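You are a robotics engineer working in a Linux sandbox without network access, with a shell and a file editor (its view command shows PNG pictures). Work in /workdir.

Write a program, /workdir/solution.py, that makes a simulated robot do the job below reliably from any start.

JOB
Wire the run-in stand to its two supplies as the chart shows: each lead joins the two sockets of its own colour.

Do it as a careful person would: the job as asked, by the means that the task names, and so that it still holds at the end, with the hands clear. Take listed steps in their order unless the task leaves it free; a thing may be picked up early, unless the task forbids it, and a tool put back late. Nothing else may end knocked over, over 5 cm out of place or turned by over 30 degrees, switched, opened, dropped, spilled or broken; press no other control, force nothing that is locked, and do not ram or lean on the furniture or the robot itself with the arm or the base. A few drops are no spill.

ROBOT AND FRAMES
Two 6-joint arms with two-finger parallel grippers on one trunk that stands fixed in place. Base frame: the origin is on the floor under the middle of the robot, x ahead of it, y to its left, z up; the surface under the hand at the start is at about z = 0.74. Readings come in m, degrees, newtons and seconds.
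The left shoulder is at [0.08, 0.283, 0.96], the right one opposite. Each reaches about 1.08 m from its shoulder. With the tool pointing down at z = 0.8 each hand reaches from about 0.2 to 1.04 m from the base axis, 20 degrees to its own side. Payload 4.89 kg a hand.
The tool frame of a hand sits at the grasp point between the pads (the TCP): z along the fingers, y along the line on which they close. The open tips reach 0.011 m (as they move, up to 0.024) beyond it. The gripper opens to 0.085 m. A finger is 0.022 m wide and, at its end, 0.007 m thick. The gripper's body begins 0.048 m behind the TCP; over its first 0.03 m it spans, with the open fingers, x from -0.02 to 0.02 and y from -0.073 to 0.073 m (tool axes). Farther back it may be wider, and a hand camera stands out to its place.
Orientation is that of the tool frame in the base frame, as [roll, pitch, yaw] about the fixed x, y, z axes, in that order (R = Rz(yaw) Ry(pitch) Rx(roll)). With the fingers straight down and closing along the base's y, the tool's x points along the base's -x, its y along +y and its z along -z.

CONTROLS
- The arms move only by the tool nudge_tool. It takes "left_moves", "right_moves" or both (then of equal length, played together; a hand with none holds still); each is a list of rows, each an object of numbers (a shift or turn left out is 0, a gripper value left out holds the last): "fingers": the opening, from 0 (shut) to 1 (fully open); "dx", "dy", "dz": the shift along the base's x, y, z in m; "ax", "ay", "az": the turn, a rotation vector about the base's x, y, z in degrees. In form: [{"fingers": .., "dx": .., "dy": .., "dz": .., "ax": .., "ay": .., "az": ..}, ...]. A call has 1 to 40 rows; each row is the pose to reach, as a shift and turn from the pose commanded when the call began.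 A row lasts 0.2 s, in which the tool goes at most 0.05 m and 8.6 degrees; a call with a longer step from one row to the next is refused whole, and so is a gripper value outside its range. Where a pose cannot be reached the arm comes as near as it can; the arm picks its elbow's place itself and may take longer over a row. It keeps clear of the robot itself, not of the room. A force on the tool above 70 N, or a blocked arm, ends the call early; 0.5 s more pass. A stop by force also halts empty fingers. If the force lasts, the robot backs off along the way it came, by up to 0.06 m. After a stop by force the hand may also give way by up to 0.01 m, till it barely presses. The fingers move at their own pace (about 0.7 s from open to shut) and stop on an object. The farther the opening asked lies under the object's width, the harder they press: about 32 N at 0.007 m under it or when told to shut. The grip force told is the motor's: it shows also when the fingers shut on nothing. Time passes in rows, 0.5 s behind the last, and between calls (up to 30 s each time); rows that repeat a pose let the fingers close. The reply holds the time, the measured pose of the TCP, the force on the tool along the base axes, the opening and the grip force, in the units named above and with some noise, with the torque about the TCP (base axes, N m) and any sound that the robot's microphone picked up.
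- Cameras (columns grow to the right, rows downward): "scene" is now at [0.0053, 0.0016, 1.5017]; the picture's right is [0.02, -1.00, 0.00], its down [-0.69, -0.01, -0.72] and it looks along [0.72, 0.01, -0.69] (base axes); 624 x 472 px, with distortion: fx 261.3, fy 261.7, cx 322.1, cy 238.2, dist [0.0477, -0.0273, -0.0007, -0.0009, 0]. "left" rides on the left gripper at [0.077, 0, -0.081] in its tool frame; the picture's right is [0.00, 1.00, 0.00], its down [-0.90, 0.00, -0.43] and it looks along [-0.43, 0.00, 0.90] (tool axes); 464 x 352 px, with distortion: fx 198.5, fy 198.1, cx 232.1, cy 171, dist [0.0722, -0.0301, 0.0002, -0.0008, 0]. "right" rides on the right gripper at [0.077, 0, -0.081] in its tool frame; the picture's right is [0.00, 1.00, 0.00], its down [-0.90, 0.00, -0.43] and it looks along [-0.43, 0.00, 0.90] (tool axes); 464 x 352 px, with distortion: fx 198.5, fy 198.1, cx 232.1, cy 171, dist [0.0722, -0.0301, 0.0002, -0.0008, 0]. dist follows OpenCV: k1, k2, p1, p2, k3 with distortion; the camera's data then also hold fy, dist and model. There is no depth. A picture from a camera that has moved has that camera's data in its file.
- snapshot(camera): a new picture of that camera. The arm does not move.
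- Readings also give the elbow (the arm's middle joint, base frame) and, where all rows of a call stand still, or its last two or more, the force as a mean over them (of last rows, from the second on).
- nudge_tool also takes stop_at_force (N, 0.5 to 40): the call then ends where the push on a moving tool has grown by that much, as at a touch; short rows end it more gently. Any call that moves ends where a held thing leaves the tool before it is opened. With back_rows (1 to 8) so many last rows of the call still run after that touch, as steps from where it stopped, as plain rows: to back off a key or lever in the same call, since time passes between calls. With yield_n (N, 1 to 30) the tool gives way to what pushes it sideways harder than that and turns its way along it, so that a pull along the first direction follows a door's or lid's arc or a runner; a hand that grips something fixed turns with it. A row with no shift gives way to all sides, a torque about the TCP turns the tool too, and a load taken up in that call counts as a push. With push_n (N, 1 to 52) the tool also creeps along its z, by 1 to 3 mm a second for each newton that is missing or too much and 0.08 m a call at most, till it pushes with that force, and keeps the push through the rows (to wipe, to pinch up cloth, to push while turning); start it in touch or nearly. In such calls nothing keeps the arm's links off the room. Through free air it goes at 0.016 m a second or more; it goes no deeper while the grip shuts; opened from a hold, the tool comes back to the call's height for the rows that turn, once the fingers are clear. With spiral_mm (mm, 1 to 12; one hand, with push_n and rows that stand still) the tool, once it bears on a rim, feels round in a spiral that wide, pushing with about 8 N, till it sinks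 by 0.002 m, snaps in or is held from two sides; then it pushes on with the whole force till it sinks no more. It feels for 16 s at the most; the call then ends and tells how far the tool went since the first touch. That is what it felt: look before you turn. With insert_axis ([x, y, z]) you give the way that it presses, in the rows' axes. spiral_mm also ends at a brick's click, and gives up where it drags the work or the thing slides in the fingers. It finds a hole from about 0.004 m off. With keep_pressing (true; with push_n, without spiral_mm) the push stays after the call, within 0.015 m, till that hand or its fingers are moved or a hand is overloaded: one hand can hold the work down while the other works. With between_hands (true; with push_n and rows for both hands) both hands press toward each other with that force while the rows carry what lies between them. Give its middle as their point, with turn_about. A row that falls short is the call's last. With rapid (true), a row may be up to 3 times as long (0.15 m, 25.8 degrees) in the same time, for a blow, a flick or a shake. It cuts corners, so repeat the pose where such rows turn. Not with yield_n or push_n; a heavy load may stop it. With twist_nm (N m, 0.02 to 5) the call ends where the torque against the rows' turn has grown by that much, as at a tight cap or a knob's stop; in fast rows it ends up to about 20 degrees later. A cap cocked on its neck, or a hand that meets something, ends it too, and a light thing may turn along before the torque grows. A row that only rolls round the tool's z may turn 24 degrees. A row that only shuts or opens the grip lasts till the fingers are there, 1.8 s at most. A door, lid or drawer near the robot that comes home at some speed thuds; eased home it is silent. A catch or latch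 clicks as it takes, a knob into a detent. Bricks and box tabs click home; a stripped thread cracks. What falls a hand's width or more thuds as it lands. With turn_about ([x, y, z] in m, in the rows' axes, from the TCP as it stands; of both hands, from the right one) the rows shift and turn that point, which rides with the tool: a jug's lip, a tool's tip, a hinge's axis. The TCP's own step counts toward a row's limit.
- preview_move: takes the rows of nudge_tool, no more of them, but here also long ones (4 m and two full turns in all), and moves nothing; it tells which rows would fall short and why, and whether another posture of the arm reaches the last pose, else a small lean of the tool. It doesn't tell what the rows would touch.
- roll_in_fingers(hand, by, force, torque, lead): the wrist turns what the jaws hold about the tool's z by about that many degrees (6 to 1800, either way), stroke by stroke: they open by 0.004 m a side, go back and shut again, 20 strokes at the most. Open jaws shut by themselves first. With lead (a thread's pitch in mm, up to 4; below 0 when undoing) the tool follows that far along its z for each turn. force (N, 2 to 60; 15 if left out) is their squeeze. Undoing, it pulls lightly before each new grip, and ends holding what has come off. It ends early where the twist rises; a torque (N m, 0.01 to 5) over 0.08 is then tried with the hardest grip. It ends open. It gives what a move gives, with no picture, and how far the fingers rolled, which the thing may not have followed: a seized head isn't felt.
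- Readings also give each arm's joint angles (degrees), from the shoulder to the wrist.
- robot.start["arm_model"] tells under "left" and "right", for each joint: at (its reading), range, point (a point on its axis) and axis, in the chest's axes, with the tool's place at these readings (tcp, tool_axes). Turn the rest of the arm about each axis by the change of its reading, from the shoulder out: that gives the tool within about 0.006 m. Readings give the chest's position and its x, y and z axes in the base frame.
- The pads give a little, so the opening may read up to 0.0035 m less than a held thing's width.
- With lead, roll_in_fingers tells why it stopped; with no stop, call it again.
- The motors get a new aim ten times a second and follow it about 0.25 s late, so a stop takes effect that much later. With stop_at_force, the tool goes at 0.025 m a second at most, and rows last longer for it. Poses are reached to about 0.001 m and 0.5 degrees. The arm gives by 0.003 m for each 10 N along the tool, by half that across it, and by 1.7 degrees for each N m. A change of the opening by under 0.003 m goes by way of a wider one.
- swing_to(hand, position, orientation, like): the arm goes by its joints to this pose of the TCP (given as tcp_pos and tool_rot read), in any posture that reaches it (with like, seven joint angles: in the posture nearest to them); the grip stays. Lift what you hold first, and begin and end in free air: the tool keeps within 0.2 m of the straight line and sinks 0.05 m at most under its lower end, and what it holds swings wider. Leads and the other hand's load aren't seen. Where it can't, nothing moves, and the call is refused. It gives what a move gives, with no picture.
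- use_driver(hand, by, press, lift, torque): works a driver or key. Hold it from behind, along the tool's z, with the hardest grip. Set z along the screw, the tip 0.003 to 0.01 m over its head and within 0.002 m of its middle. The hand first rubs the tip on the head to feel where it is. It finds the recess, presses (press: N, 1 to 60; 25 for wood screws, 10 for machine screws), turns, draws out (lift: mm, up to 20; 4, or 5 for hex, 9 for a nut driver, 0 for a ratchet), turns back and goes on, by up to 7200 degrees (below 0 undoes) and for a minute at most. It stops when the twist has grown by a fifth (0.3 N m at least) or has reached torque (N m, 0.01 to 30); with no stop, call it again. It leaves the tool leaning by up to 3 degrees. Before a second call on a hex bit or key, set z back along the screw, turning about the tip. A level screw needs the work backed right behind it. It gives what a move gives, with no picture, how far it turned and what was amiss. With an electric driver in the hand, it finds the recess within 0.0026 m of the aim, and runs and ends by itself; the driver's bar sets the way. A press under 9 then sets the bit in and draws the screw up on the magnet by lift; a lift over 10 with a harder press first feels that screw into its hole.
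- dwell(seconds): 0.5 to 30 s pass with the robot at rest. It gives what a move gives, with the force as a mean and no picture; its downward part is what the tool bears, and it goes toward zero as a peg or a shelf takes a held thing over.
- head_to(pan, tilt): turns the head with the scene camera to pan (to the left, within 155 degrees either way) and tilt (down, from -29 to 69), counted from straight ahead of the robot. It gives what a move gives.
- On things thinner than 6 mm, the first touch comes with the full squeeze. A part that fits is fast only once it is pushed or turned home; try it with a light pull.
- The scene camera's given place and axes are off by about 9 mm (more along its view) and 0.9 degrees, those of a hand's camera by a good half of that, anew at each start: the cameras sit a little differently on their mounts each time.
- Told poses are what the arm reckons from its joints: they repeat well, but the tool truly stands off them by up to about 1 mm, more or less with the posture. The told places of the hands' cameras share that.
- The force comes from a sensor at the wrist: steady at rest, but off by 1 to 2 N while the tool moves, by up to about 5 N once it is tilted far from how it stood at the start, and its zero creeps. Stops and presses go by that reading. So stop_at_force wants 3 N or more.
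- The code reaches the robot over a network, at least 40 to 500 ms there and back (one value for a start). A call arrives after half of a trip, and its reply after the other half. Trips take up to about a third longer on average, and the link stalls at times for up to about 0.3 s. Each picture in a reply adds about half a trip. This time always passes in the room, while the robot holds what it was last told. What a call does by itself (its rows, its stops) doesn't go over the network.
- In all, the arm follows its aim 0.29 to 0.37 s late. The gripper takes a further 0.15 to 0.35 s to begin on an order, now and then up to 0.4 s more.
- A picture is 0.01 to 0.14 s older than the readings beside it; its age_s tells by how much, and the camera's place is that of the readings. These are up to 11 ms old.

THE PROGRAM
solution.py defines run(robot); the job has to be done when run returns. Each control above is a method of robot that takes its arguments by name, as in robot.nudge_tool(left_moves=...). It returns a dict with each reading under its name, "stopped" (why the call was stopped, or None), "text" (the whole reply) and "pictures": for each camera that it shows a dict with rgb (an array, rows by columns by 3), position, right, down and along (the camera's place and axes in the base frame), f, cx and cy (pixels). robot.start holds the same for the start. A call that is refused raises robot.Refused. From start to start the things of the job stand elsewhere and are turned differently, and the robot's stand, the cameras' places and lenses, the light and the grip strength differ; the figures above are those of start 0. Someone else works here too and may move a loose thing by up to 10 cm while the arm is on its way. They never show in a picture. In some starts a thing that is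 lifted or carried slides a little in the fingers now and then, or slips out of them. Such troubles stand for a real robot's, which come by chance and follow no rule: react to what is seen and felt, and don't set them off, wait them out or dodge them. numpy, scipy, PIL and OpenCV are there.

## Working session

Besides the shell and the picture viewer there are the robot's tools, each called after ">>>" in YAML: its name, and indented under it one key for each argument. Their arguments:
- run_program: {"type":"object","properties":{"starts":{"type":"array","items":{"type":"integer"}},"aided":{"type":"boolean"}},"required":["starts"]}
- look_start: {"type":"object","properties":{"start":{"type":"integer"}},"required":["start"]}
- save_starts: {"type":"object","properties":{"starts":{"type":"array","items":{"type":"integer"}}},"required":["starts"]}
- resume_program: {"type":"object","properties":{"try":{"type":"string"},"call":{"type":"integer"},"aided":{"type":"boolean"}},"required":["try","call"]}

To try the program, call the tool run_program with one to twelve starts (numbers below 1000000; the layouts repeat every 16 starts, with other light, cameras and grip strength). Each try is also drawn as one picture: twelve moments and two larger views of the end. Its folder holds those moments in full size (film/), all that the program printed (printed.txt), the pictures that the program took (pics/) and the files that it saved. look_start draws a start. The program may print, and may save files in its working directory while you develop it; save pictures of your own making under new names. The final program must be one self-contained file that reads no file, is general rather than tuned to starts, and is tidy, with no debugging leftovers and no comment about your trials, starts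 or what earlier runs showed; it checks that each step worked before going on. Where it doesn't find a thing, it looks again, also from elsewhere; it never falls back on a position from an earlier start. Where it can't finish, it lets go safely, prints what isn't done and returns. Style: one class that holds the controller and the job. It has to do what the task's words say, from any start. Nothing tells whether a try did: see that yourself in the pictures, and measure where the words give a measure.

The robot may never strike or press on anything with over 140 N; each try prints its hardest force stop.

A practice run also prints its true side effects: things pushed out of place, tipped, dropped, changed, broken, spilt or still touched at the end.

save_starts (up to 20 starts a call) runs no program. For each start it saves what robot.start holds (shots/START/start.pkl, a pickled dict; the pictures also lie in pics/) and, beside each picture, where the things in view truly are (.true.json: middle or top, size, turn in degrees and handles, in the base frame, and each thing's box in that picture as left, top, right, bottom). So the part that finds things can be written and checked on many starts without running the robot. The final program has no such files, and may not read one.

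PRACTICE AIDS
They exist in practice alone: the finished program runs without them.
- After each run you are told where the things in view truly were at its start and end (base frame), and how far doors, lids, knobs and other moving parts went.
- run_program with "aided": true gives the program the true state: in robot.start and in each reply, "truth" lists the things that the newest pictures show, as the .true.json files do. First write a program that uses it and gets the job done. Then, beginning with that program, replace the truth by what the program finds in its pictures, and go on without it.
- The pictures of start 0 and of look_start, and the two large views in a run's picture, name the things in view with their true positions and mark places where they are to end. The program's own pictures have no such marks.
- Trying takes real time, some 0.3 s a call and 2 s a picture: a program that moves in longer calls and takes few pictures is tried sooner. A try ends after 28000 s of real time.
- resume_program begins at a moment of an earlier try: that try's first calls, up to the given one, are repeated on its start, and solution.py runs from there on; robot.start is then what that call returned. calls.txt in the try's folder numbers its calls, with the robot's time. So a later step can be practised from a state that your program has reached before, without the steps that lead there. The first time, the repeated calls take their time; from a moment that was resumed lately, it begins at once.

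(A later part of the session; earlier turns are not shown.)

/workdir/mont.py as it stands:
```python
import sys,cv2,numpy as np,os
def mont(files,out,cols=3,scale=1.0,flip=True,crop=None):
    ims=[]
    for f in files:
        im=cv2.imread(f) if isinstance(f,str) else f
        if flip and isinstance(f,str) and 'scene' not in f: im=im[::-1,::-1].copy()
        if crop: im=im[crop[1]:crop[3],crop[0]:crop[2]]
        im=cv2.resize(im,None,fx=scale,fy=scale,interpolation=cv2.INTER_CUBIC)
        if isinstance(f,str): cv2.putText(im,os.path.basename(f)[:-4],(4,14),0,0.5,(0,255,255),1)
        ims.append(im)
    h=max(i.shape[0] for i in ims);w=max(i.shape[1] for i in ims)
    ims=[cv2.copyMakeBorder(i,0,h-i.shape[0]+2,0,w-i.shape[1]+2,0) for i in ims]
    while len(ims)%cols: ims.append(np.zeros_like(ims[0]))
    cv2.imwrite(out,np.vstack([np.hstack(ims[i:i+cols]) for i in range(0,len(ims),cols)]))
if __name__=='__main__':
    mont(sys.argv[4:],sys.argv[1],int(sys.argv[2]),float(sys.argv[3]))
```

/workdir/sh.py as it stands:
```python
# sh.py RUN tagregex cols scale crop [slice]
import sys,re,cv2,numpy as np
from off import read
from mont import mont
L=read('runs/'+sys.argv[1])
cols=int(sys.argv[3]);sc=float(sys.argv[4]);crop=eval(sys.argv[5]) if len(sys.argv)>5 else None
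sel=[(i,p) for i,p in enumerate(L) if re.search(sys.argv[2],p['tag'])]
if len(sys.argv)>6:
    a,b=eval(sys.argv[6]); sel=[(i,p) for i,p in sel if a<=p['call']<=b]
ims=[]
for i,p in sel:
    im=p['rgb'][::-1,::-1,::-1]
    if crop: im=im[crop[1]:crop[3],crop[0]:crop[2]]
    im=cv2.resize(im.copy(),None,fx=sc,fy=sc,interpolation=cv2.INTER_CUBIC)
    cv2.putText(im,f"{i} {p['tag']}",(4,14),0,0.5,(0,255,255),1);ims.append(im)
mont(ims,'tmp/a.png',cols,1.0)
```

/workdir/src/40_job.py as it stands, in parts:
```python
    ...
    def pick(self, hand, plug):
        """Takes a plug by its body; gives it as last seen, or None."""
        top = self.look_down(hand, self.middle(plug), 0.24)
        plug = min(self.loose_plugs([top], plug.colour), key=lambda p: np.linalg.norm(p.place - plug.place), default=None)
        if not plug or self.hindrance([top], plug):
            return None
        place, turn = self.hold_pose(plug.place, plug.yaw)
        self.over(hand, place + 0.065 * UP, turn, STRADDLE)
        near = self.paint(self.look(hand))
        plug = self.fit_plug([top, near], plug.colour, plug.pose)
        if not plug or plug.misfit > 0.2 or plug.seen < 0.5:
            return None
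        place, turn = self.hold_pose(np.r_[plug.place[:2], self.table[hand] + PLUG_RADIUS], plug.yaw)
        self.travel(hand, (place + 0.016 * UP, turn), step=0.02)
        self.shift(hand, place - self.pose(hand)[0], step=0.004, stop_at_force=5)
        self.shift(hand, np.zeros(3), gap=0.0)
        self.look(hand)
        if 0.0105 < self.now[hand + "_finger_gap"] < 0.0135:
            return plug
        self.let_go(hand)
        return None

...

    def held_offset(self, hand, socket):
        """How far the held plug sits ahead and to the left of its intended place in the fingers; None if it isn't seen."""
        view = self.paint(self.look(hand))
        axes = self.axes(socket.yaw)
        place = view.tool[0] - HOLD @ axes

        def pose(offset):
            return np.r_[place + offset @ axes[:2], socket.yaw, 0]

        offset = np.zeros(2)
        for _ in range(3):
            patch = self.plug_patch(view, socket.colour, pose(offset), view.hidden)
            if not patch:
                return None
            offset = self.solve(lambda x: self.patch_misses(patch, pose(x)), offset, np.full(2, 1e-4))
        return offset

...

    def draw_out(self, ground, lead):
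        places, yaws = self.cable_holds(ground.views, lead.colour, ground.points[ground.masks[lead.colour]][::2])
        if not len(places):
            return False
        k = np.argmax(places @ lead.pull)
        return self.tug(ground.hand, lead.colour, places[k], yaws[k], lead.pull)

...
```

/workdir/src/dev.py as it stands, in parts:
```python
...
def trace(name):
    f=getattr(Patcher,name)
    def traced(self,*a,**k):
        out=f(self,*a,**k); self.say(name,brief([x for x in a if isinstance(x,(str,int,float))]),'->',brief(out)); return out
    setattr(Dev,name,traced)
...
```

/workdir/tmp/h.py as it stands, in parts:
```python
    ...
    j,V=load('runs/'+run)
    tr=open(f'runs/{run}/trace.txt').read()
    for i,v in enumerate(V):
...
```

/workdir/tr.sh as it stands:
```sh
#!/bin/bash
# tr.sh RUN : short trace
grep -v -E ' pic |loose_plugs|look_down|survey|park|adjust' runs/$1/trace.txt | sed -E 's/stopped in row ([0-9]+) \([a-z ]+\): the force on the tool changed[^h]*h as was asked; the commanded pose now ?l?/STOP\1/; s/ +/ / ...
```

>>> run_program:
  starts: [13,3,10,8,2,25,15,7]

```text
start 13: the program ran to its end; ended at 545 s after 327 calls; force stops 0; side effects: none; picture: runs/010_start13/film.png
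truly, at the start (base frame, m): green lead middle [0.59, 0.351, 0.744]; green plug middle [0.71, 0.383, 0.746], turned -89.0 degrees; green plug middle [0.715, 0.332, 0.746], turned -89.0 degrees; red lead middle [0.654, 0.319, 0.743]; red plug middle [0.766, 0.267, 0.746], turned -125.0 degrees; red plug middle [0.739, 0.227, 0.746], turned -123.0 degrees; yellow lead middle [0.622, 0.071, 0.745]; yellow plug middle [0.714, 0.154, 0.746], turned -60.0 degrees; yellow plug middle [0.74, 0.114, 0.746], turned -59.0 degrees; blue lead middle [0.682, 0.049, 0.744]; blue plug middle [0.806, 0.075, 0.746], turned -89.0 degrees; blue plug middle [0.801, 0.026, 0.746], turned -89.0 degrees; purple lead middle [0.638, 0.019, 0.744]; purple plug middle [0.758, -0.01, 0.746], turned -112.0 degrees; purple plug middle [0.739, -0.054, 0.746], turned -113.0 degrees; white lead middle [0.622, -0.178, 0.744]
truly, at the end (base frame, m): green lead middle [0.449, 0.355, 0.704]; green plug middle [0.579, 0.348, 0.747], turned -78.0 degrees; green plug middle [0.502, 0.306, 0.748], turned -93.0 degrees; red lead middle [0.611, 0.301, 0.745]; red plug middle [0.728, 0.283, 0.746], turned -110.0 degrees; red plug middle [0.722, 0.235, 0.746], turned -115.0 degrees; yellow lead middle [0.464, 0.024, 0.715]; yellow plug middle [0.555, 0.112, 0.746], turned -63.0 degrees; yellow plug middle [0.576, 0.028, 0.747], turned -62.0 degrees; blue lead middle [0.63, 0.031, 0.744]; blue plug middle [0.751, 0.065, 0.746], turned -82.0 degrees; blue plug middle [0.752, 0.026, 0.746], turned -89.0 degrees; purple lead middle [0.499, 0.055, 0.672]; purple plug middle [0.65, 0.012, 0.746], turned 91.0 degrees; purple plug middle [0.479, 0.068, 0.484], turned 171.0 degrees; white lead middle [0.73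, -0.09, 0.761]
real 1369 cpu 32 sim 544.7 wired 4

start 3: the program ran to its end; ended at 754 s after 407 calls; force stops 0; side effects: none; picture: runs/010_start3/film.png
truly, at the start (base frame, m): green lead middle [0.655, 0.24, 0.742]; green plug middle [0.773, 0.278, 0.746], turned -83.0 degrees; green plug middle [0.779, 0.23, 0.746], turned -83.0 degrees; red lead middle [0.644, 0.111, 0.742]; red plug middle [0.752, 0.174, 0.746], turned -71.0 degrees; red plug middle [0.767, 0.128, 0.746], turned -71.0 degrees; yellow lead middle [0.61, -0.011, 0.743]; yellow plug middle [0.707, 0.067, 0.746], turned -62.0 degrees; yellow plug middle [0.728, 0.024, 0.746], turned -64.0 degrees; blue lead middle [0.689, 0.034, 0.746]; blue plug middle [0.812, 0.052, 0.746], turned -96.0 degrees; blue plug middle [0.807, 0.004, 0.746], turned -95.0 degrees; purple lead middle [0.678, -0.07, 0.742]; purple plug middle [0.795, -0.1, 0.746], turned -116.0 degrees; purple plug middle [0.78, -0.146, 0.746], turned -116.0 degrees; white lead middle [0.571, -0.204, 0.743]
truly, at the end (base frame, m): green lead middle [0.749, 0.064, 0.77]; green plug middle [0.842, -0.05, 0.782], turned -90.0 degrees; green plug middle [0.843, 0.179, 0.782], turned -79.0 degrees; red lead middle [0.723, 0.137, 0.759]; red plug middle [0.835, 0.218, 0.782], turned -79.0 degrees; red plug middle [0.842, 0.076, 0.782], turned -90.0 degrees; yellow lead middle [0.729, 0.122, 0.768]; yellow plug middle [0.828, 0.257, 0.782], turned -80.0 degrees; yellow plug middle [0.842, 0.034, 0.782], turned -90.0 degrees; blue lead middle [0.747, 0.065, 0.763]; blue plug middle [0.842, -0.008, 0.782], turned -90.0 degrees; blue plug middle [0.85, 0.139, 0.782], turned -79.0 degrees; purple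 lead middle [0.594, -0.022, 0.742]; purple plug middle [0.713, -0.049, 0.746], turned -122.0 degrees; purple plug middle [0.689, -0.108, 0.746], turned -116.0 degrees; white lead middle [0.725, -0.181, 0.76]
real 1694 cpu 32 sim 753.8 wired 12

start 10: the program ran to its end; ended at 195 s after 99 calls; force stops 0; side effects: none; picture: runs/010_start10/film.png
truly, at the start (base frame, m): green lead middle [0.619, 0.352, 0.743]; green plug middle [0.738, 0.389, 0.746], turned -85.0 degrees; green plug middle [0.742, 0.341, 0.746], turned -86.0 degrees; red lead middle [0.617, 0.281, 0.744]; red plug middle [0.741, 0.268, 0.746], turned -104.0 degrees; red plug middle [0.726, 0.222, 0.746], turned -109.0 degrees; yellow lead middle [0.63, 0.119, 0.742]; yellow plug middle [0.747, 0.161, 0.746], turned -81.0 degrees; yellow plug middle [0.754, 0.113, 0.746], turned -81.0 degrees; blue lead middle [0.547, 0.005, 0.744]; blue plug middle [0.652, 0.071, 0.746], turned -69.0 degrees; blue plug middle [0.669, 0.027, 0.746], turned -70.0 degrees; purple lead middle [0.619, 0.011, 0.746]; purple plug middle [0.738, -0.018, 0.746], turned -116.0 degrees; purple plug middle [0.717, -0.062, 0.746], turned -116.0 degrees; white lead middle [0.566, -0.092, 0.744]
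truly, at the end (base frame, m): green lead middle [0.619, 0.352, 0.743]; green plug middle [0.738, 0.389, 0.746], turned -85.0 degrees; green plug middle [0.742, 0.341, 0.746], turned -86.0 degrees; red lead middle [0.617, 0.281, 0.744]; red plug middle [0.741, 0.268, 0.746], turned -104.0 degrees; red plug middle [0.726, 0.222, 0.746], turned -109.0 degrees; yellow lead middle [0.655, 0.119, 0.751]; yellow plug middle [0.747, 0.161, 0.746], turned -85.0 degrees; yellow plug middle [0.791, 0.134, 0.781], turned -91.0 degrees; blue lead middle [0.547, 0.005, 0.744]; blue plug middle [0.652, 0.071, 0.746], turned -69.0 degrees; blue plug middle [0.669, 0.027, 0.746], turned -71.0 degrees; purple lead middle [0.619, 0.011, 0.746]; purple plug middle [0.738, -0.018, 0.746], turned -116.0 degrees; purple plug middle [0.717, -0.062, 0.746], turned -116.0 degrees; white lead middle [0.566, -0.092, 0.743]
real 352 cpu 8 sim 194.5 wired 3

start 8: the program ran to its end; ended at 765 s after 429 calls; force stops 0; side effects: none; picture: runs/010_start8/film.png
truly, at the start (base frame, m): green lead middle [0.471, 0.31, 0.743]; green plug middle [0.598, 0.315, 0.746], turned -98.0 degrees; green plug middle [0.585, 0.272, 0.746], turned -100.0 degrees; red lead middle [0.589, 0.277, 0.742]; red plug middle [0.714, 0.276, 0.746], turned -102.0 degrees; red plug middle [0.703, 0.229, 0.746], turned -101.0 degrees; yellow lead middle [0.556, 0.117, 0.742]; yellow plug middle [0.668, 0.17, 0.746], turned -76.0 degrees; yellow plug middle [0.68, 0.124, 0.746], turned -76.0 degrees; blue lead middle [0.572, 0.018, 0.742]; blue plug middle [0.694, 0.043, 0.746], turned -89.0 degrees; blue plug middle [0.695, -0.005, 0.746], turned -89.0 degrees; purple lead middle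 [0.563, -0.07, 0.742]; purple plug middle [0.687, -0.065, 0.746], turned -99.0 degrees; purple plug middle [0.68, -0.113, 0.746], turned -99.0 degrees; white lead middle [0.521, -0.248, 0.742]
truly, at the end (base frame, m): green lead middle [0.656, 0.104, 0.773]; green plug middle [0.742, 0.0, 0.782], turned -91.0 degrees; green plug middle [0.748, 0.245, 0.783], turned -94.0 degrees; red lead middle [0.631, 0.211, 0.763]; red plug middle [0.751, 0.286, 0.782], turned -94.0 degrees; red plug middle [0.742, 0.126, 0.782], turned -90.0 degrees; yellow lead middle [0.645, 0.21, 0.76]; yellow plug middle [0.754, 0.325, 0.782], turned -94.0 degrees; yellow plug middle [0.742, 0.084, 0.782], turned -90.0 degrees; blue lead middle [0.648, 0.127, 0.76]; blue plug middle [0.742, 0.042, 0.782], turned -90.0 degrees; blue plug middle [0.745, 0.206, 0.782], turned -94.0 degrees; purple lead middle [0.632, -0.19, 0.76]; purple plug middle [0.732, -0.269, 0.782], turned -100.0 degrees; purple plug middle [0.742, -0.126, 0.782], turned -90.0 degrees; white lead middle [0.627, -0.134, 0.761]
real 1747 cpu 31 sim 764.5 wired 14

start 2: the program ran to its end; ended at 774 s after 382 calls; force stops 0; side effects: none; picture: runs/010_start2/film.png
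truly, at the start (base frame, m): green lead middle [0.522, 0.162, 0.742]; green plug middle [0.641, 0.198, 0.746], turned -89.0 degrees; green plug middle [0.645, 0.15, 0.746], turned -85.0 degrees; red lead middle [0.615, 0.201, 0.743]; red plug middle [0.743, 0.203, 0.746], turned -101.0 degrees; red plug middle [0.726, 0.157, 0.746], turned -90.0 degrees; yellow lead middle [0.622, 0.03, 0.742]; yellow plug middle [0.727, 0.097, 0.746], turned -68.0 degrees; yellow plug middle [0.743, 0.052, 0.746], turned -70.0 degrees; blue lead middle [0.612, -0.042, 0.755]; blue plug middle [0.732, -0.015, 0.746], turned -86.0 degrees; blue plug middle [0.733, -0.063, 0.746], turned -94.0 degrees; purple lead middle [0.601, -0.129, 0.742]; purple plug middle [0.724, -0.114, 0.746], turned -94.0 degrees; purple plug middle [0.721, -0.162, 0.746], turned -94.0 degrees; white lead middle [0.524, -0.251, 0.742]
truly, at the end (base frame, m): green lead middle [0.45, 0.173, 0.739]; green plug middle [0.554, 0.188, 0.746], turned -88.0 degrees; green plug middle [0.587, 0.155, 0.746], turned -94.0 degrees; red lead middle [0.678, 0.151, 0.763]; red plug middle [0.795, 0.228, 0.782], turned -86.0 degrees; red plug middle [0.792, 0.076, 0.782], turned -90.0 degrees; yellow lead middle [0.685, 0.147, 0.767]; yellow plug middle [0.793, 0.268, 0.782], turned -86.0 degrees; yellow plug middle [0.792, 0.034, 0.782], turned -91.0 degrees; blue lead middle [0.694, 0.075, 0.765]; blue plug middle [0.792, -0.008, 0.782], turned -79.0 degrees; blue plug middle [0.8, 0.148, 0.782], turned -86.0 degrees; purple lead middle [0.686, -0.241, 0.766]; purple plug middle [0.782, -0.328, 0.782], turned -99.0 degrees; purple plug middle [0.792, -0.176, 0.782], turned -90.0 degrees; white lead middle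 [0.524, -0.252, 0.742]
real 1680 cpu 31 sim 774.1 wired 10

start 25: the program ran to its end; ended at 362 s after 159 calls; force stops 0; side effects: none; picture: runs/010_start25/film.png
truly, at the start (base frame, m): green lead middle [0.607, 0.362, 0.743]; green plug middle [0.728, 0.391, 0.746], turned -87.0 degrees; green plug middle [0.73, 0.343, 0.746], turned -88.0 degrees; red lead middle [0.703, 0.344, 0.742]; red plug middle [0.821, 0.384, 0.746], turned -82.0 degrees; red plug middle [0.827, 0.336, 0.746], turned -82.0 degrees; yellow lead middle [0.688, 0.172, 0.743]; yellow plug middle [0.802, 0.222, 0.746], turned -77.0 degrees; yellow plug middle [0.811, 0.175, 0.746], turned -77.0 degrees; blue lead middle [0.695, 0.112, 0.743]; blue plug middle [0.816, 0.138, 0.746], turned -88.0 degrees; blue plug middle [0.818, 0.09, 0.746], turned -87.0 degrees; purple lead middle [0.717, -0.044, 0.742]; purple plug middle [0.823, 0.021, 0.746], turned -70.0 degrees; purple plug middle [0.84, -0.024, 0.746], turned -70.0 degrees; white lead middle [0.662, -0.123, 0.744]
truly, at the end (base frame, m): green lead middle [0.607, 0.362, 0.743]; green plug middle [0.728, 0.391, 0.746], turned -87.0 degrees; green plug middle [0.73, 0.343, 0.746], turned -88.0 degrees; red lead middle [0.703, 0.344, 0.742]; red plug middle [0.821, 0.384, 0.746], turned -82.0 degrees; red plug middle [0.827, 0.336, 0.746], turned -82.0 degrees; yellow lead middle [0.688, 0.172, 0.743]; yellow plug middle [0.802, 0.222, 0.746], turned -77.0 degrees; yellow plug middle [0.811, 0.175, 0.746], turned -77.0 degrees; blue lead middle [0.695, 0.112, 0.743]; blue plug middle [0.816, 0.138, 0.746], turned -88.0 degrees; blue plug middle [0.818, 0.09, 0.746], turned -87.0 degrees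; purple lead middle [0.772, -0.073, 0.757]; purple plug middle [0.855, -0.165, 0.747], turned -125.0 degrees; purple plug middle [0.892, -0.026, 0.782], turned -90.0 degrees; white lead middle [0.662, -0.124, 0.744]
real 922 cpu 8 sim 362.4 wired 1

start 15: the program ran to its end; ended at 715 s after 406 calls; force stops 0; side effects: none; picture: runs/010_start15/film.png
truly, at the start (base frame, m): green lead middle [0.63, 0.361, 0.742]; green plug middle [0.754, 0.352, 0.746], turned -105.0 degrees; green plug middle [0.741, 0.306, 0.746], turned -105.0 degrees; red lead middle [0.556, 0.266, 0.743]; red plug middle [0.671, 0.214, 0.746], turned -126.0 degrees; red plug middle [0.64, 0.175, 0.746], turned -123.0 degrees; yellow lead middle [0.604, 0.192, 0.743]; yellow plug middle [0.723, 0.162, 0.746], turned -120.0 degrees; yellow plug middle [0.705, 0.118, 0.746], turned -117.0 degrees; blue lead middle [0.644, 0.093, 0.742]; blue plug middle [0.754, 0.037, 0.746], turned -129.0 degrees; blue plug middle [0.725, -0.001, 0.746], turned -129.0 degrees; purple lead middle [0.617, -0.065, 0.742]; purple plug middle [0.741, -0.052, 0.746], turned -95.0 degrees; purple plug middle [0.736, -0.1, 0.746], turned -95.0 degrees; white lead middle [0.574, -0.206, 0.742]
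truly, at the end (base frame, m): green lead middle [0.705, 0.117, 0.771]; green plug middle [0.792, 0.0, 0.782], turned -90.0 degrees; green plug middle [0.802, 0.231, 0.782], turned -85.0 degrees; red lead middle [0.679, 0.202, 0.762]; red plug middle [0.798, 0.271, 0.782], turned -85.0 degrees; red plug middle [0.792, 0.126, 0.782], turned -90.0 degrees; yellow lead middle [0.685, 0.201, 0.761]; yellow plug middle [0.795, 0.311, 0.782], turned -85.0 degrees; yellow plug middle [0.792, 0.084, 0.782], turned -91.0 degrees; blue lead middle [0.696, 0.116, 0.759]; blue plug middle [0.792, 0.042, 0.782], turned -90.0 degrees; blue plug middle [0.805, 0.191, 0.782], turned -85.0 degrees; purple lead middle [0.688, -0.202, 0.765]; purple plug middle [0.788, -0.278, 0.782], turned -95.0 degrees; purple plug middle [0.792, -0.126, 0.782], turned -90.0 degrees; white lead middle [0.68, -0.14, 0.76]
real 1657 cpu 26 sim 714.9 wired 14

start 7: the program ran to its end; ended at 550 s after 359 calls; force stops 0; side effects: none; picture: runs/010_start7/film.png
truly, at the start (base frame, m): green lead middle [0.649, 0.39, 0.742]; green plug middle [0.773, 0.403, 0.746], turned -95.0 degrees; green plug middle [0.769, 0.355, 0.746], turned -95.0 degrees; red lead middle [0.607, 0.263, 0.743]; red plug middle [0.732, 0.28, 0.746], turned -92.0 degrees; red plug middle [0.725, 0.239, 0.746], turned -96.0 degrees; yellow lead middle [0.628, 0.22, 0.743]; yellow plug middle [0.747, 0.18, 0.746], turned -115.0 degrees; yellow plug middle [0.72, 0.14, 0.746], turned -125.0 degrees; blue lead middle [0.604, -0.004, 0.742]; blue plug middle [0.71, 0.062, 0.746], turned -69.0 degrees; blue plug middle [0.724, 0.017, 0.746], turned -72.0 degrees; purple lead middle [0.581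, -0.05, 0.744]; purple plug middle [0.7, -0.022, 0.746], turned -82.0 degrees; purple plug middle [0.707, -0.071, 0.746], turned -91.0 degrees; white lead middle [0.586, -0.113, 0.742]
truly, at the end (base frame, m): green lead middle [0.649, 0.39, 0.742]; green plug middle [0.773, 0.403, 0.746], turned -95.0 degrees; green plug middle [0.769, 0.355, 0.746], turned -95.0 degrees; red lead middle [0.607, 0.263, 0.743]; red plug middle [0.732, 0.28, 0.746], turned -92.0 degrees; red plug middle [0.725, 0.239, 0.746], turned -96.0 degrees; yellow lead middle [0.628, 0.22, 0.743]; yellow plug middle [0.747, 0.18, 0.746], turned -115.0 degrees; yellow plug middle [0.72, 0.14, 0.746], turned -125.0 degrees; blue lead middle [0.603, -0.002, 0.742]; blue plug middle [0.71, 0.062, 0.746], turned -69.0 degrees; blue plug middle [0.724, 0.017, 0.746], turned -72.0 degrees; purple lead middle [0.477, -0.081, 0.572]; purple plug middle [0.544, -0.069, 0.747], turned 9.0 degrees; white lead middle [0.481, -0.082, 0.539]; white plug middle [0.504, -0.089, 0.761], turned -42.0 degrees
real 1325 cpu 27 sim 550.2 wired 2
```

```bash
cd /workdir && cat > ev.py <<'E'
# ev.py RUN : events only
import sys,re
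for run in sys.argv[1:]:
    print('==',run);n='';line=[]
    for l in open(f'runs/{run}/trace.txt'):
        l=l.strip();m=re.match(r'#(\d+) (\w+)',l)
        if m:
            n=m[1]
            x=re.search(r'gap (\S+) (.+)',l)
            if x:
                t=x[2]
                t=re.sub(r'stopped in row \d+ \(\w+ hand\): the force on the tool changed by as much as was asked.*','F',t)
                if t=='F' and m[2]=='tug': continue
                if t.startswith('heard: snap F'): continue
                line.append(f'{{#{n} {m[2]} {t[:70]}}}')
            continue
        m=re.match(r'(\w+) (\[.*?\]) -> (.*)',l)
        if not m: continue
        f,a,r=m.groups()
        if f=='rate':
            c=re.match(r'<colour=(\w+)',r)[1];ab=re.findall(r"'(\w+)'",re.search(r'above=(\S.*?) loose',r)[1]);tr=re.search(r'troubles=\[(.*?)\]',r)[1].replace('None','').strip()
            line.append(f"{c[:3]}{r.count('misfit')}{'<'+','.join(x[:3] for x in ab) if ab else ''}{'('+tr+')' if tr else ''}")
        elif f=='hindrance':
            if r!='None' and not(0): hl=r
        elif f=='pick':
            if r=='None': line.append(f'PICKFAIL#{n}')
            else: line.append('pick:'+re.search(r'colour=(\w+)',r)[1][:3]+re.search(r' yaw=(-?\d+)',r)[1])
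        elif f=='held_offset':
            line.append('off'+(str([round(float(x)*1000,1) for x in r.strip('[]').split()]).replace(' ','') if r!='None' else 'None'))
        elif f in('insert','carry','survey') :
            if r!='True': line.append(f.upper()+'FAIL')
        else:
            line.append(f"{f}{a if f=='tug' else ''}:{r[:40]}#{n}")
            if f in('plug_in','draw_out','reseat','free_end'): print(' ',*line);line=[]
    print(' ',*line)
E
python3 ev.py 010_start10 010_start25 010_start7 010_start2 | cut -c1-420
```

```text
== 010_start10
  ora2 pur2 whi2<blu pick:ora1 off[0.4,1.5] {#47 insert heard: snap} plug_in:True#49
  pick:ora1 off[1.1,1.1] {#62 insert heard: snap} plug_in:True#64
  pur2<red,ora(under a raised cable under a raised cable) whi1<blu,ora blu2<pur,whi(under a cable) gre2 red2<gre yel2 pick:yel9 off[-0.1,0.1] {#86 insert heard: snap} plug_in:True#88
  PICKFAIL#90 plug_in:False#90
  blu2<pur,whi(under a raised cable under a cable) gre2 red2<gre yel1(under a raised cable)
== 010_start25
  ora2<whi pur2 whi2 {#37 over right hand out of reach, approached as far as the arm can: row 8 (row } pick:pur20 off[1.5,-1.1] {#49 insert F} {#50 insert F} {#53 insert F} {#54 insert the right tool went since the first touch: [0.0071, 0.0026, 0.0047] st} {#55 insert F} {#56 insert F} {#59 insert F} {#60 insert the right tool went since the first touch: [0.0051, 0.0009, 0.0029] st} {#61 insert F} {#62 insert F} INSE
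  ora2<whi pur2 whi2 {#72 over right hand out of reach, approached as far as the arm can: row 7 (row } pick:pur21 off[0.8,-0.8] plug_in:True#86
  {#87 over right hand out of reach, approached as far as the arm can: row 4 (row } pick:pur14 off[0.7,-0.8] {#104 insert the right tool went since the first touch: [-0.0003, -0.0023, 0.0048]} {#110 insert the right tool went since the first touch: [0.001, 0.0041, 0.0044]} INSERTFAIL plug_in:False#117
  ora2<whi pur1 whi2(under a raised cable) {#122 over right hand out of reach, approached as far as the arm can: row 7 (row } pick:pur11 off[1.8,-0.4] {#139 insert the right tool went since the first touch: [0.003, 0.0017, 0.0039] sto} {#145 insert the right tool went since the first touch: [0.0009, 0.0037, 0.0051]} INSERTFAIL plug_in:False#150
  ora2<whi pur1(points away) whi2<pur(under a raised cable under a cable)
== 010_start7
  ora2 pur2 whi2 pick:ora24 off[0.8,-1.0] plug_in:True#49
  pick:ora0 off[1.3,-0.7] plug_in:True#65
  pur2<red,ora(under a cable) whi2(under a raised cable) tug[right white]:True#82 draw_out:True#82
  pur2<red,ora(under a cable) whi2(under a raised cable) tug[right white]:True#99 draw_out:True#99
  pur2<red,ora(under a cable) whi2(under a raised cable) tug[right white]:True#116 draw_out:True#116
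  pur2<red,ora(under a cable) whi2(under a raised cable) tug[right white]:True#133 draw_out:True#133
  pur2<red,ora(under a cable) whi2(under a raised cable) tug[right white]:True#150 draw_out:True#150
  pur2<red,ora(under a cable) whi2(under a raised cable) tug[right white]:True#167 draw_out:True#167
  pur2<red,whi,ora(under a cable) whi1(under a raised cable) tug[right white]:True#184 draw_out:True#184
  pur2<whi(under a cable) whi1 tug[right white]:True#201 draw_out:True#201
  pur2(under a raised cable under a raised cable) whi1 tug[right purple]:True#218 draw_out:True#218
  pur2(under a raised cable under a raised cable) whi1 tug[right purple]:True#235 draw_out:True#235
  pur2(under a raised cable under a raised cable) whi1 tug[right purple]:True#252 draw_out:True#252
  pur2(under a raised cable) whi1 tug[right purple]:True#269 draw_out:True#269
  pur2(under a raised cable) whi1 {#285 let_go heard: thud} tug[right purple]:True#286 draw_out:True#286
  pur1(under a raised cable) whi1 tug[right purple]:True#303 draw_out:True#303
  pur1(under a raised cable) whi1(beside a plug) tug[right white]:True#320 draw_out:True#320
  pur1(under a raised cable) whi0 tug[right purple]:True#337 draw_out:True#337
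  pur1 whi0 tug[right purple]:True#354 draw_out:True#354
 
== 010_start2
  ora2 pur2 whi2 pick:ora32 off[-0.6,1.0] plug_in:True#49
  pick:ora-12 off[0.6,0.6] plug_in:True#65
  pur2<red,ora(under a raised cable under a raised cable) whi2<red,ora(under a cable) blu2 gre2<red red2 yel2 pick:red-10 off[-0.2,0.3] plug_in:True#89
  pick:red0 off[0.2,0.3] plug_in:True#104
  blu2 gre2<red(under a raised cable under a cable) yel2<red,ora(under a raised cable under a raised cable) pick:blu11 off[0.3,0.3] plug_in:True#123
  {#124 over left hand out of reach, approached as far as the arm can: row 5 (row 5} pick:blu2 off[2.2,0.3] plug_in:True#138
  gre2<red(under a cable) yel2<blu(under a raised cable under a raised cable) tug[left yellow]:True#155 draw_out:True#155
  gre2<red(under a raised cable under a cable) yel2<blu(points away) tug[left yellow]:True#172 draw_out:True#172
  gre2<red(under a cable) yel2 pick:yel23 off[1.2,0.2] plug_in:True#191
  pick:yel21 off[1.6,-0.1] plug_in:True#206
  gre1<red,yel tug[left green]:True#223 draw_out:True#223
  gre2<red,whi(under a raised cable) pur2<ora(under a raised cable under a raised cable) whi2<ora(under a cable) tug[right purple]:True#245 draw_out:True#245
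  pur2 whi2<ora(under a cable) PICKFAIL#251 plug_in:False#251
  pur2 whi2<ora(under a cable) PICKFAIL#257 plug_in:False#257
  pur2(under a raised cable) whi2<ora(under a cable) tug[right purple]:True#274 draw_out:True#274
  pur2(under a raised cable) whi2<ora(under a cable) tug[right purple]:True#291 draw_out:True#291
  pur2(under a raised cable under a raised cable) whi2<red,ora(under a cable) tug[right purple]:True#308 draw_out:True#308
  pur2(under a raised cable) whi2<ora(under a cable) tug[right purple]:True#325 draw_out:True#325
  pur2(under a raised cable) whi2<ora(under a cable) tug[right purple]:True#342 draw_out:True#342
  pur2 whi2<ora(under a cable) pick:pur3 off[1.1,0.8] plug_in:True#361
  pick:pur75 off[0.6,0.8] plug_in:True#377
 
```

```bash
cd /workdir && python3 ev.py 010_start13 010_start3 010_start8 010_start15 | sed 's/under a raised cable/raised/g; s/under a cable/under/g; s/ plug_in:True/ ok/; s/draw_out:True#[0-9]*//' | cut -c1-300; python3 sh.py 010_start7 'look_down|tug' 5 0.8 None "(60,120)"
```

```text
== 010_start13
  ora2<whi pur2<yel whi2<ora tug[right orange]:True#47 
  ora2<whi pur2<yel,ora whi2 pick:whi-15 off[2.7,-1.0] {#64 insert heard: snap} ok#66
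  pick:whi-7 off[3.6,-0.5] {#79 insert heard: snap} ok#81
  ora2 pur2<yel,whi(raised under) pick:ora-30 off[0.7,-1.3] ok#100
  pick:ora-103 off[0.4,-1.1] ok#116
  pur2<yel,whi(under points away) blu2<pur,yel(raised) gre2<red red2<gre yel2<pur,blu tug[left green]:True#138 
  blu2<pur,yel(raised) gre2<red(raised beside a plug) red2<gre yel2<pur,blu pur2<red,yel,whi,ora(points away under) tug[right purple]:True#160 
  pur2<yel,ora blu2<pur,yel(raised) gre2<red(raised beside a plug) red2<gre yel2<pur,blu tug[left yellow]:True#182 
  blu2<pur,yel(raised) gre2<red(raised) red2<gre yel2<blu tug[left yellow]:True#199 
  blu2<pur,yel(raised) gre2<red(raised) red2<gre yel2<blu tug[left yellow]:True#216 
  blu2<pur(raised) gre2<red(raised) red2<gre yel2<blu tug[left green]:True#233 
  blu2<pur(raised) gre2<red(raised raised) red2<gre yel2<blu tug[left green]:True#250 
  blu2<pur(raised) gre2<red(raised) red2<gre yel2<blu tug[left green]:True#267 
  blu2<pur(raised) gre2<red(raised) red2<whi,gre yel2<blu tug[left green]:True#284 
  blu2<pur(raised) gre2<red red2<gre yel2<blu tug[left green]:True#301 
  blu2<pur(raised) gre2<red(raised) red2<gre yel2<blu tug[left green]:True#318 
  blu2<pur(raised) gre2<red(raised) red2<gre yel2<blu draw_out:False#322
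 
== 010_start3
  ora2<whi pur2<yel whi2 pick:whi-10 off[3.5,-0.4] {#49 insert heard: snap} ok#51
  pick:whi-13 off[3.6,-0.1] {#64 insert heard: snap} ok#66
  ora2<whi(raised) pur2<whi,yel(raised raised) tug[right orange]:True#83 
  ora2 pur2<whi,yel(raised) pick:ora-17 off[0.9,-0.5] {#100 insert heard: snap} ok#102
  pick:ora-76 off[1.1,-0.9] ok#117
  pur2<whi,yel(raised raised) blu2 gre2 red2 yel1<blu pick:red19 off[0.6,0.3] ok#141
  pick:red18 off[-0.3,0.2] ok#156
  blu2(raised) gre2(raised) yel1<ora,blu tug[left blue]:True#173 
  blu2(raised) gre2(raised) yel1<blu tug[left blue]:True#190 
  blu2(beside a plug beside a plug) gre2(raised) yel2<blu(beside a plug beside a plug) tug[left blue]:True#207 
  blu2(beside a plug) gre2(raised) yel2<blu(beside a plug) tug[left blue]:True#224 
  blu2 gre2(raised) yel2<blu(raised) pick:blu-24 off[0.8,0.1] {#241 insert heard: snap} ok#243
  pick:blu-13 off[0.8,0.6] ok#258
  gre2(raised) yel2<blu(points away) tug[left green]:True#275 
  gre2(raised) yel2<blu(points away) tug[left green]:True#292 
  gre2 yel2<blu(points away) pick:gre8 off[0.3,0.3] ok#311
  pick:gre14 off[0.6,0.2] ok#327
  yel2<blu,gre(raised points away) tug[left yellow]:True#344 
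  yel2 pick:yel25 off[0.5,0.2] ok#363
  pick:yel35 off[0.1,-0.0] ok#378
  pur2<ora,red,whi(raised raised) tug[right purple]:True#396 
  pur2 PICKFAIL#402 plug_in:False#402
 
== 010_start8
  ora2(too near a box) pur2 whi2 pick:pur-8 off[0.5,1.5] ok#49
  pick:pur-8 off[0.9,1.1] ok#64
  ora2(too near a box) whi2<pur(under under) tug[right orange]:True#81 
  ora2 whi2<pur(under under) pick:ora10 off[1.1,1.0] ok#100
  pick:ora-17 off[0.7,1.8] ok#116
  whi2<pur(under under) tug[right white]:True#133 
  whi2 pick:whi18 off[4.2,1.9] {#150 insert heard: snap} ok#152
  pick:whi40 off[4.1,1.6] {#165 insert heard: snap} ok#167
  blu2(raised) gre2<red red2<gre yel2 pick:yel15 off[0.6,0.6] ok#187
  pick:yel14 off[-0.4,0.9] ok#202
  blu2(raised) gre2<red(raised) red2<gre,yel,ora tug[left blue]:True#219 
  blu2(raised) gre2<red(raised) red2<gre,yel,ora tug[left blue]:True#236 
  blu2(raised) gre2<red(raised) red2<gre,yel,ora tug[left blue]:True#253 
  blu2 gre2<red(raised) red2<yel,ora pick:blu-5 off[-0.0,0.7] ok#272
  pick:blu-0 off[-0.3,0.5] ok#287
  gre2<red(raised) red2<gre,yel,ora(raised) {#300 tug left hand out of reach, approached as far as the arm can: row 10 (row } {#302 tug left hand out of reach, approached as far as the arm can: row 1 (row 1} tug[left green]:True#304 
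  gre2(raised raised) red2<gre,yel,ora(raised) tug[left green]:True#321 
  gre2(raised) red2<gre,yel,ora(raised) tug[left green]:True#338 
  gre2 red2<gre,yel,ora(raised) pick:gre-3 off[0.9,0.4] ok#357
  pick:gre56 off[-1.3,0.7] ok#373
  red2<yel,ora(raised raised) tug[left red]:True#390 
  red2 pick:red-8 off[0.6,0.4] ok#409
  pick:red-37 off[-0.1,0.6] ok#424
 
== 010_start15
  ora2 pur2 whi2 pick:ora16 off[1.0,1.5] {#51 insert heard: snap} ok#53
  pick:ora-3 off[1.8,2.0] ok#68
  pur2<ora,red(raised raised) whi2(raised) tug[right white]:True#85 
  pur2<ora,red(raised raised) whi2(raised) tug[right white]:True#102 
  pur2<ora,red(raised raised) whi2(raised) tug[right white]:True#119 
  pur2<ora,red(raised raised) whi2(raised) tug[right white]:True#136 
  pur2<ora,red(raised raised) whi2 pick:whi-8 off[3.9,2.3] {#153 insert heard: snap} ok#155
  pick:whi67 off[2.9,1.9] {#168 insert heard: snap} ok#170
  pur2<ora,red,whi(raised raised) blu2 gre2 red2(raised raised) yel2 pick:blu-38 off[1.4,0.4] ok#194
  pick:blu-34 off[0.8,0.9] ok#209
  gre2 red2(raised raised) yel2<ora,blu(raised raised) pick:gre-14 off[-0.1,0.6] ok#228
  pick:gre-0 off[0.0,0.6] ok#244
  red2<ora,yel(raised raised) yel2<ora,red,blu(raised under) tug[left yellow]:True#261 
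  red2(raised) yel2 pick:yel-26 off[1.7,0.9] ok#280
  pick:yel-79 off[2.0,0.7] ok#295
  red2<ora,yel(raised) tug[left red]:True#312 
  red2 pick:red-51 off[0.7,1.0] ok#331
  pick:red-125 off[0.3,0.7] ok#348
  pur2<ora,red,whi(raised raised) tug[right purple]:True#366 
  pur2 pick:pur-2 off[1.5,1.6] {#383 insert heard: snap} ok#385
  pick:pur38 off[-0.1,1.8] ok#401
 
```

View /workdir/tmp/a.png

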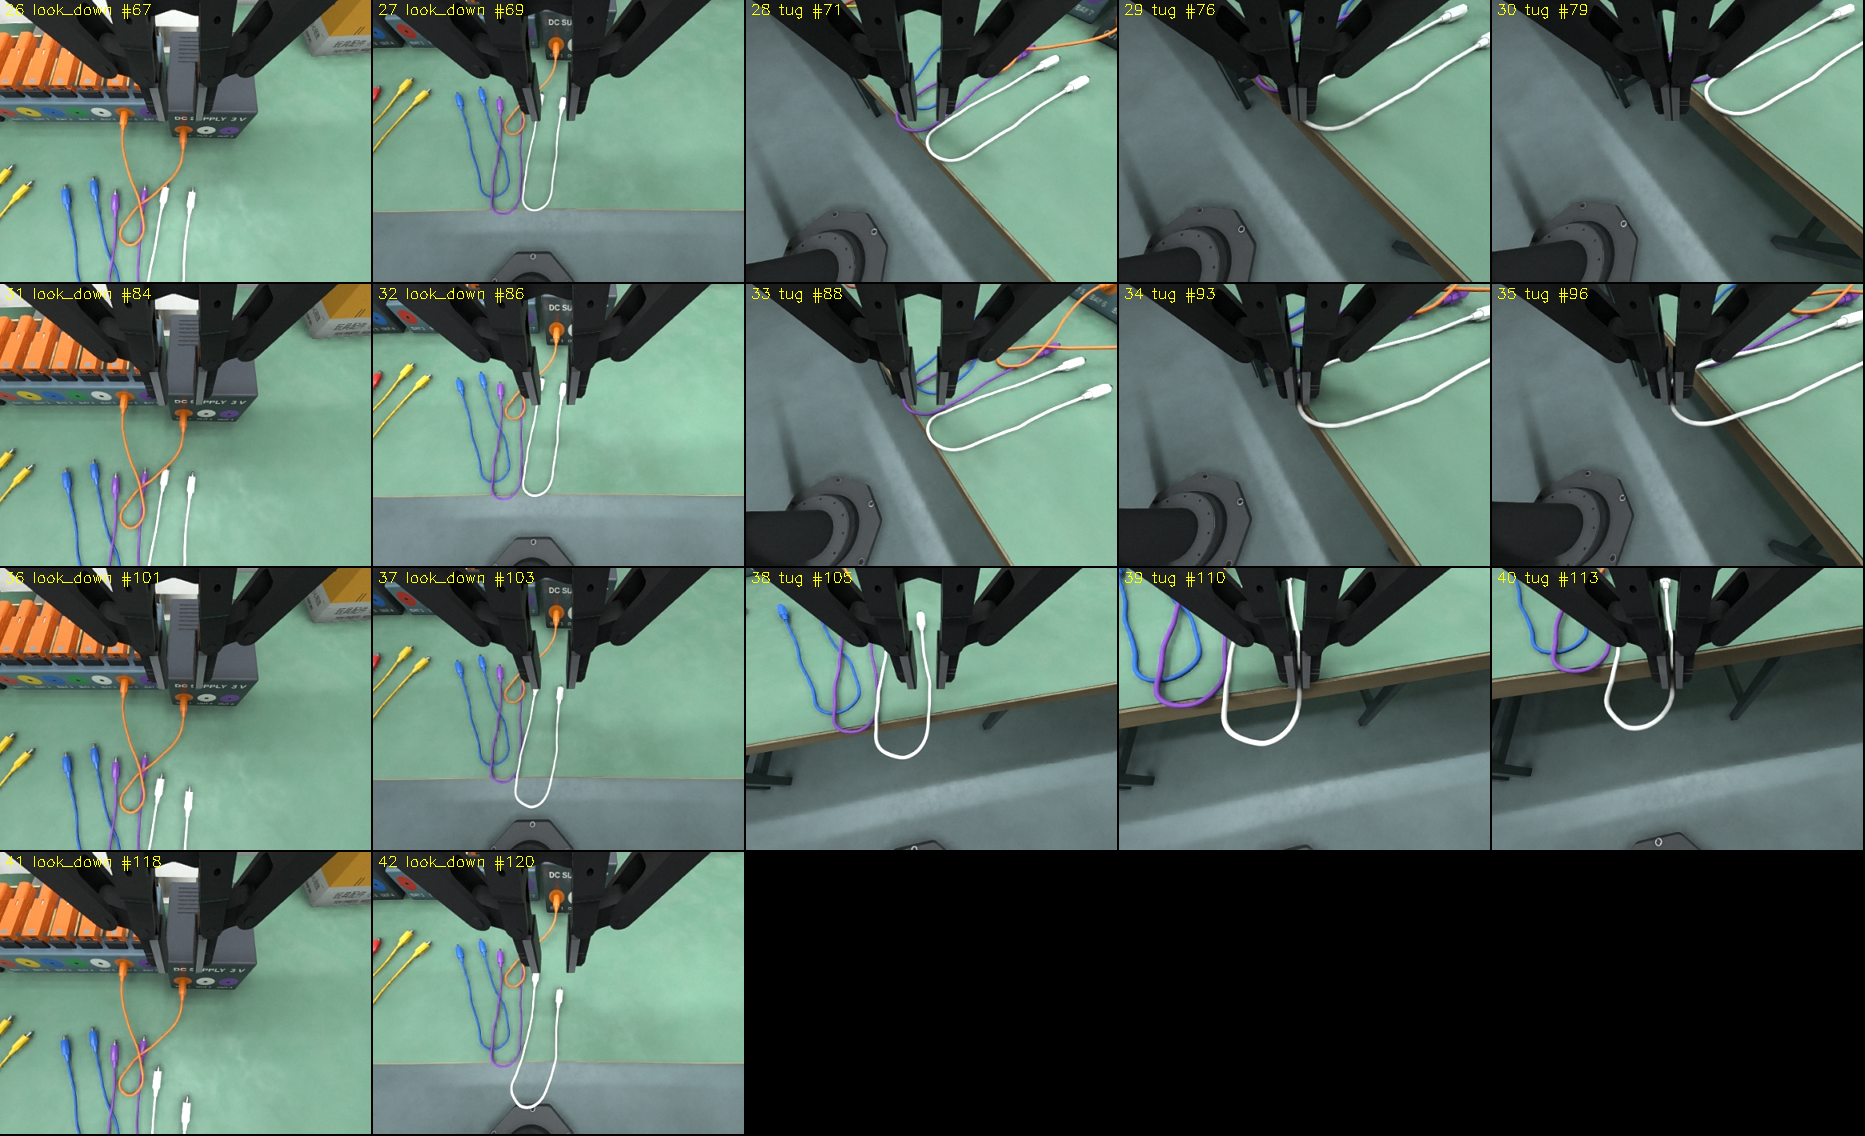

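```bash
cd /workdir && python3 sh.py 010_start25 'pick|held|insert' 14 2.4 "(205,85,260,195)" "(40,150)"; ./tr.sh 010_start25 150 | grep -A22 '^ #4[0-3] pick' | head -34
```

```text
 #41 pick r 68.7 [0.8337, -0.028, 0.7856] [179.9, 10.1, -159.0] F [ 0.4 -0.6 0. ] gap 0.0203
 #42 pick r 70.8 [0.8334, -0.0278, 0.7699] [179.9, 10.1, -159.0] F [ 0.8 -0.2 0.1] gap 0.0203
 #43 pick r 72.7 [0.8333, -0.0276, 0.77] [-179.8, 10.0, -159.0] F [ 0.6 -0.4 0.1] gap 0.0119
pick [right] -> <purple [ 0.8523 -0.0207 0.7469] yaw=20.98 misfit=0.02034 seen=1>
 #45 carry r 76.8 [0.8403, -0.028, 0.8336] [-180.0, 10.0, -179.6] F [ 0.6 -0.4 -0.2] gap 0.0119
carry [right] -> True
held_offset [right] -> [ 0.0015 -0.0011]
 #47 insert r 79.4 [0.8663, -0.0258, 0.8058] [-180.0, 10.0, 179.9] F [ 0.4 -0.5 -0.2] gap 0.0119
 #49 insert r 82.3 [0.8747, -0.0221, 0.8065] [-179.6, 10.2, 179.2] F [-1.4 -0.9 -0.1] gap 0.0119 STOP9
 #50 insert r 84.2 [0.8751, -0.0213, 0.8066] [-179.5, 10.0, 179.4] F [-1.6 -1.3 -0.5] gap 0.0119 STOP6
 #51 insert r 85.8 [0.8666, -0.0267, 0.8053] [179.5, 10.1, -179.4] F [ 0.6 -0.4 -0.3] gap 0.0119
 #53 insert r 87.9 [0.8727, -0.0264, 0.8058] [179.5, 10.1, -179.5] F [-0.9 -0.7 -0.2] gap 0.0119 STOP5
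 #54 insert r 103.2 [0.88, -0.0234, 0.8106] [-178.3, 10.7, 176.1] F [-8.8 0.5 -0.3] gap 0.0119 the right tool went since the first touch: [0.0071, 0.0
 #55 insert r 104.9 [0.8806, -0.0226, 0.8106] [-178.4, 10.3, 177.2] F [-0.4 -0.7 -0.3] gap 0.0119 STOP5
 #56 insert r 106.8 [0.8812, -0.0228, 0.8104] [-178.7, 10.2, 178.5] F [-1.4 -3. 1.1] gap 0.0123 STOP5
 #57 insert r 108.5 [0.8662, -0.0261, 0.8059] [179.2, 10.0, -179.5] F [ 0.7 -0.8 -0.6] gap 0.0119
 #59 insert r 111.2 [0.8763, -0.0261, 0.8052] [179.3, 9.9, -179.5] F [-4.1 -1.3 -0.2] gap 0.0119 STOP8
 #60 insert r 117.4 [0.8817, -0.0252, 0.8079] [179.0, 10.5, 176.9] F [-8.6 -1.3 0.4] gap 0.0119 the right tool went since the first touch: [0.0051, 0.
 #61 insert r 119.5 [0.8838, -0.0243, 0.8076] [-179.7, 10.3, 178.5] F [ 2.5 -1.3 -0.9] gap 0.0119 STOP6
 #62 insert r 121.5 [0.8843, -0.0248, 0.8079] [-179.5, 9.7, -179.8] F [-21.1 -3.8 2.6] gap 0.0123 STOP7
 #63 insert r 124.2 [0.8543, -0.0254, 0.8054] [179.9, 10.1, 179.6] F [ 0.8 -0.4 -0.4] gap 0.0119
insert [right] -> False
 #64 put_back r 127.4 [0.8334, -0.0281, 0.783] [-180.0, 9.9, -159.1] F [ 0.6 -0.4 -0.2] gap 0.0119
 #65 put_back r 129.3 [0.8337, -0.0282, 0.7715] [-180.0, 9.9, -159.1] F [ 0.5 -0.4 0. ] gap 0.0119
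 #66 let_go r 131.3 [0.8337, -0.0282, 0.7715] [-180.0, 9.9, -159.1] F [ 0.5 -0.5 0.3] gap 0.0213
```

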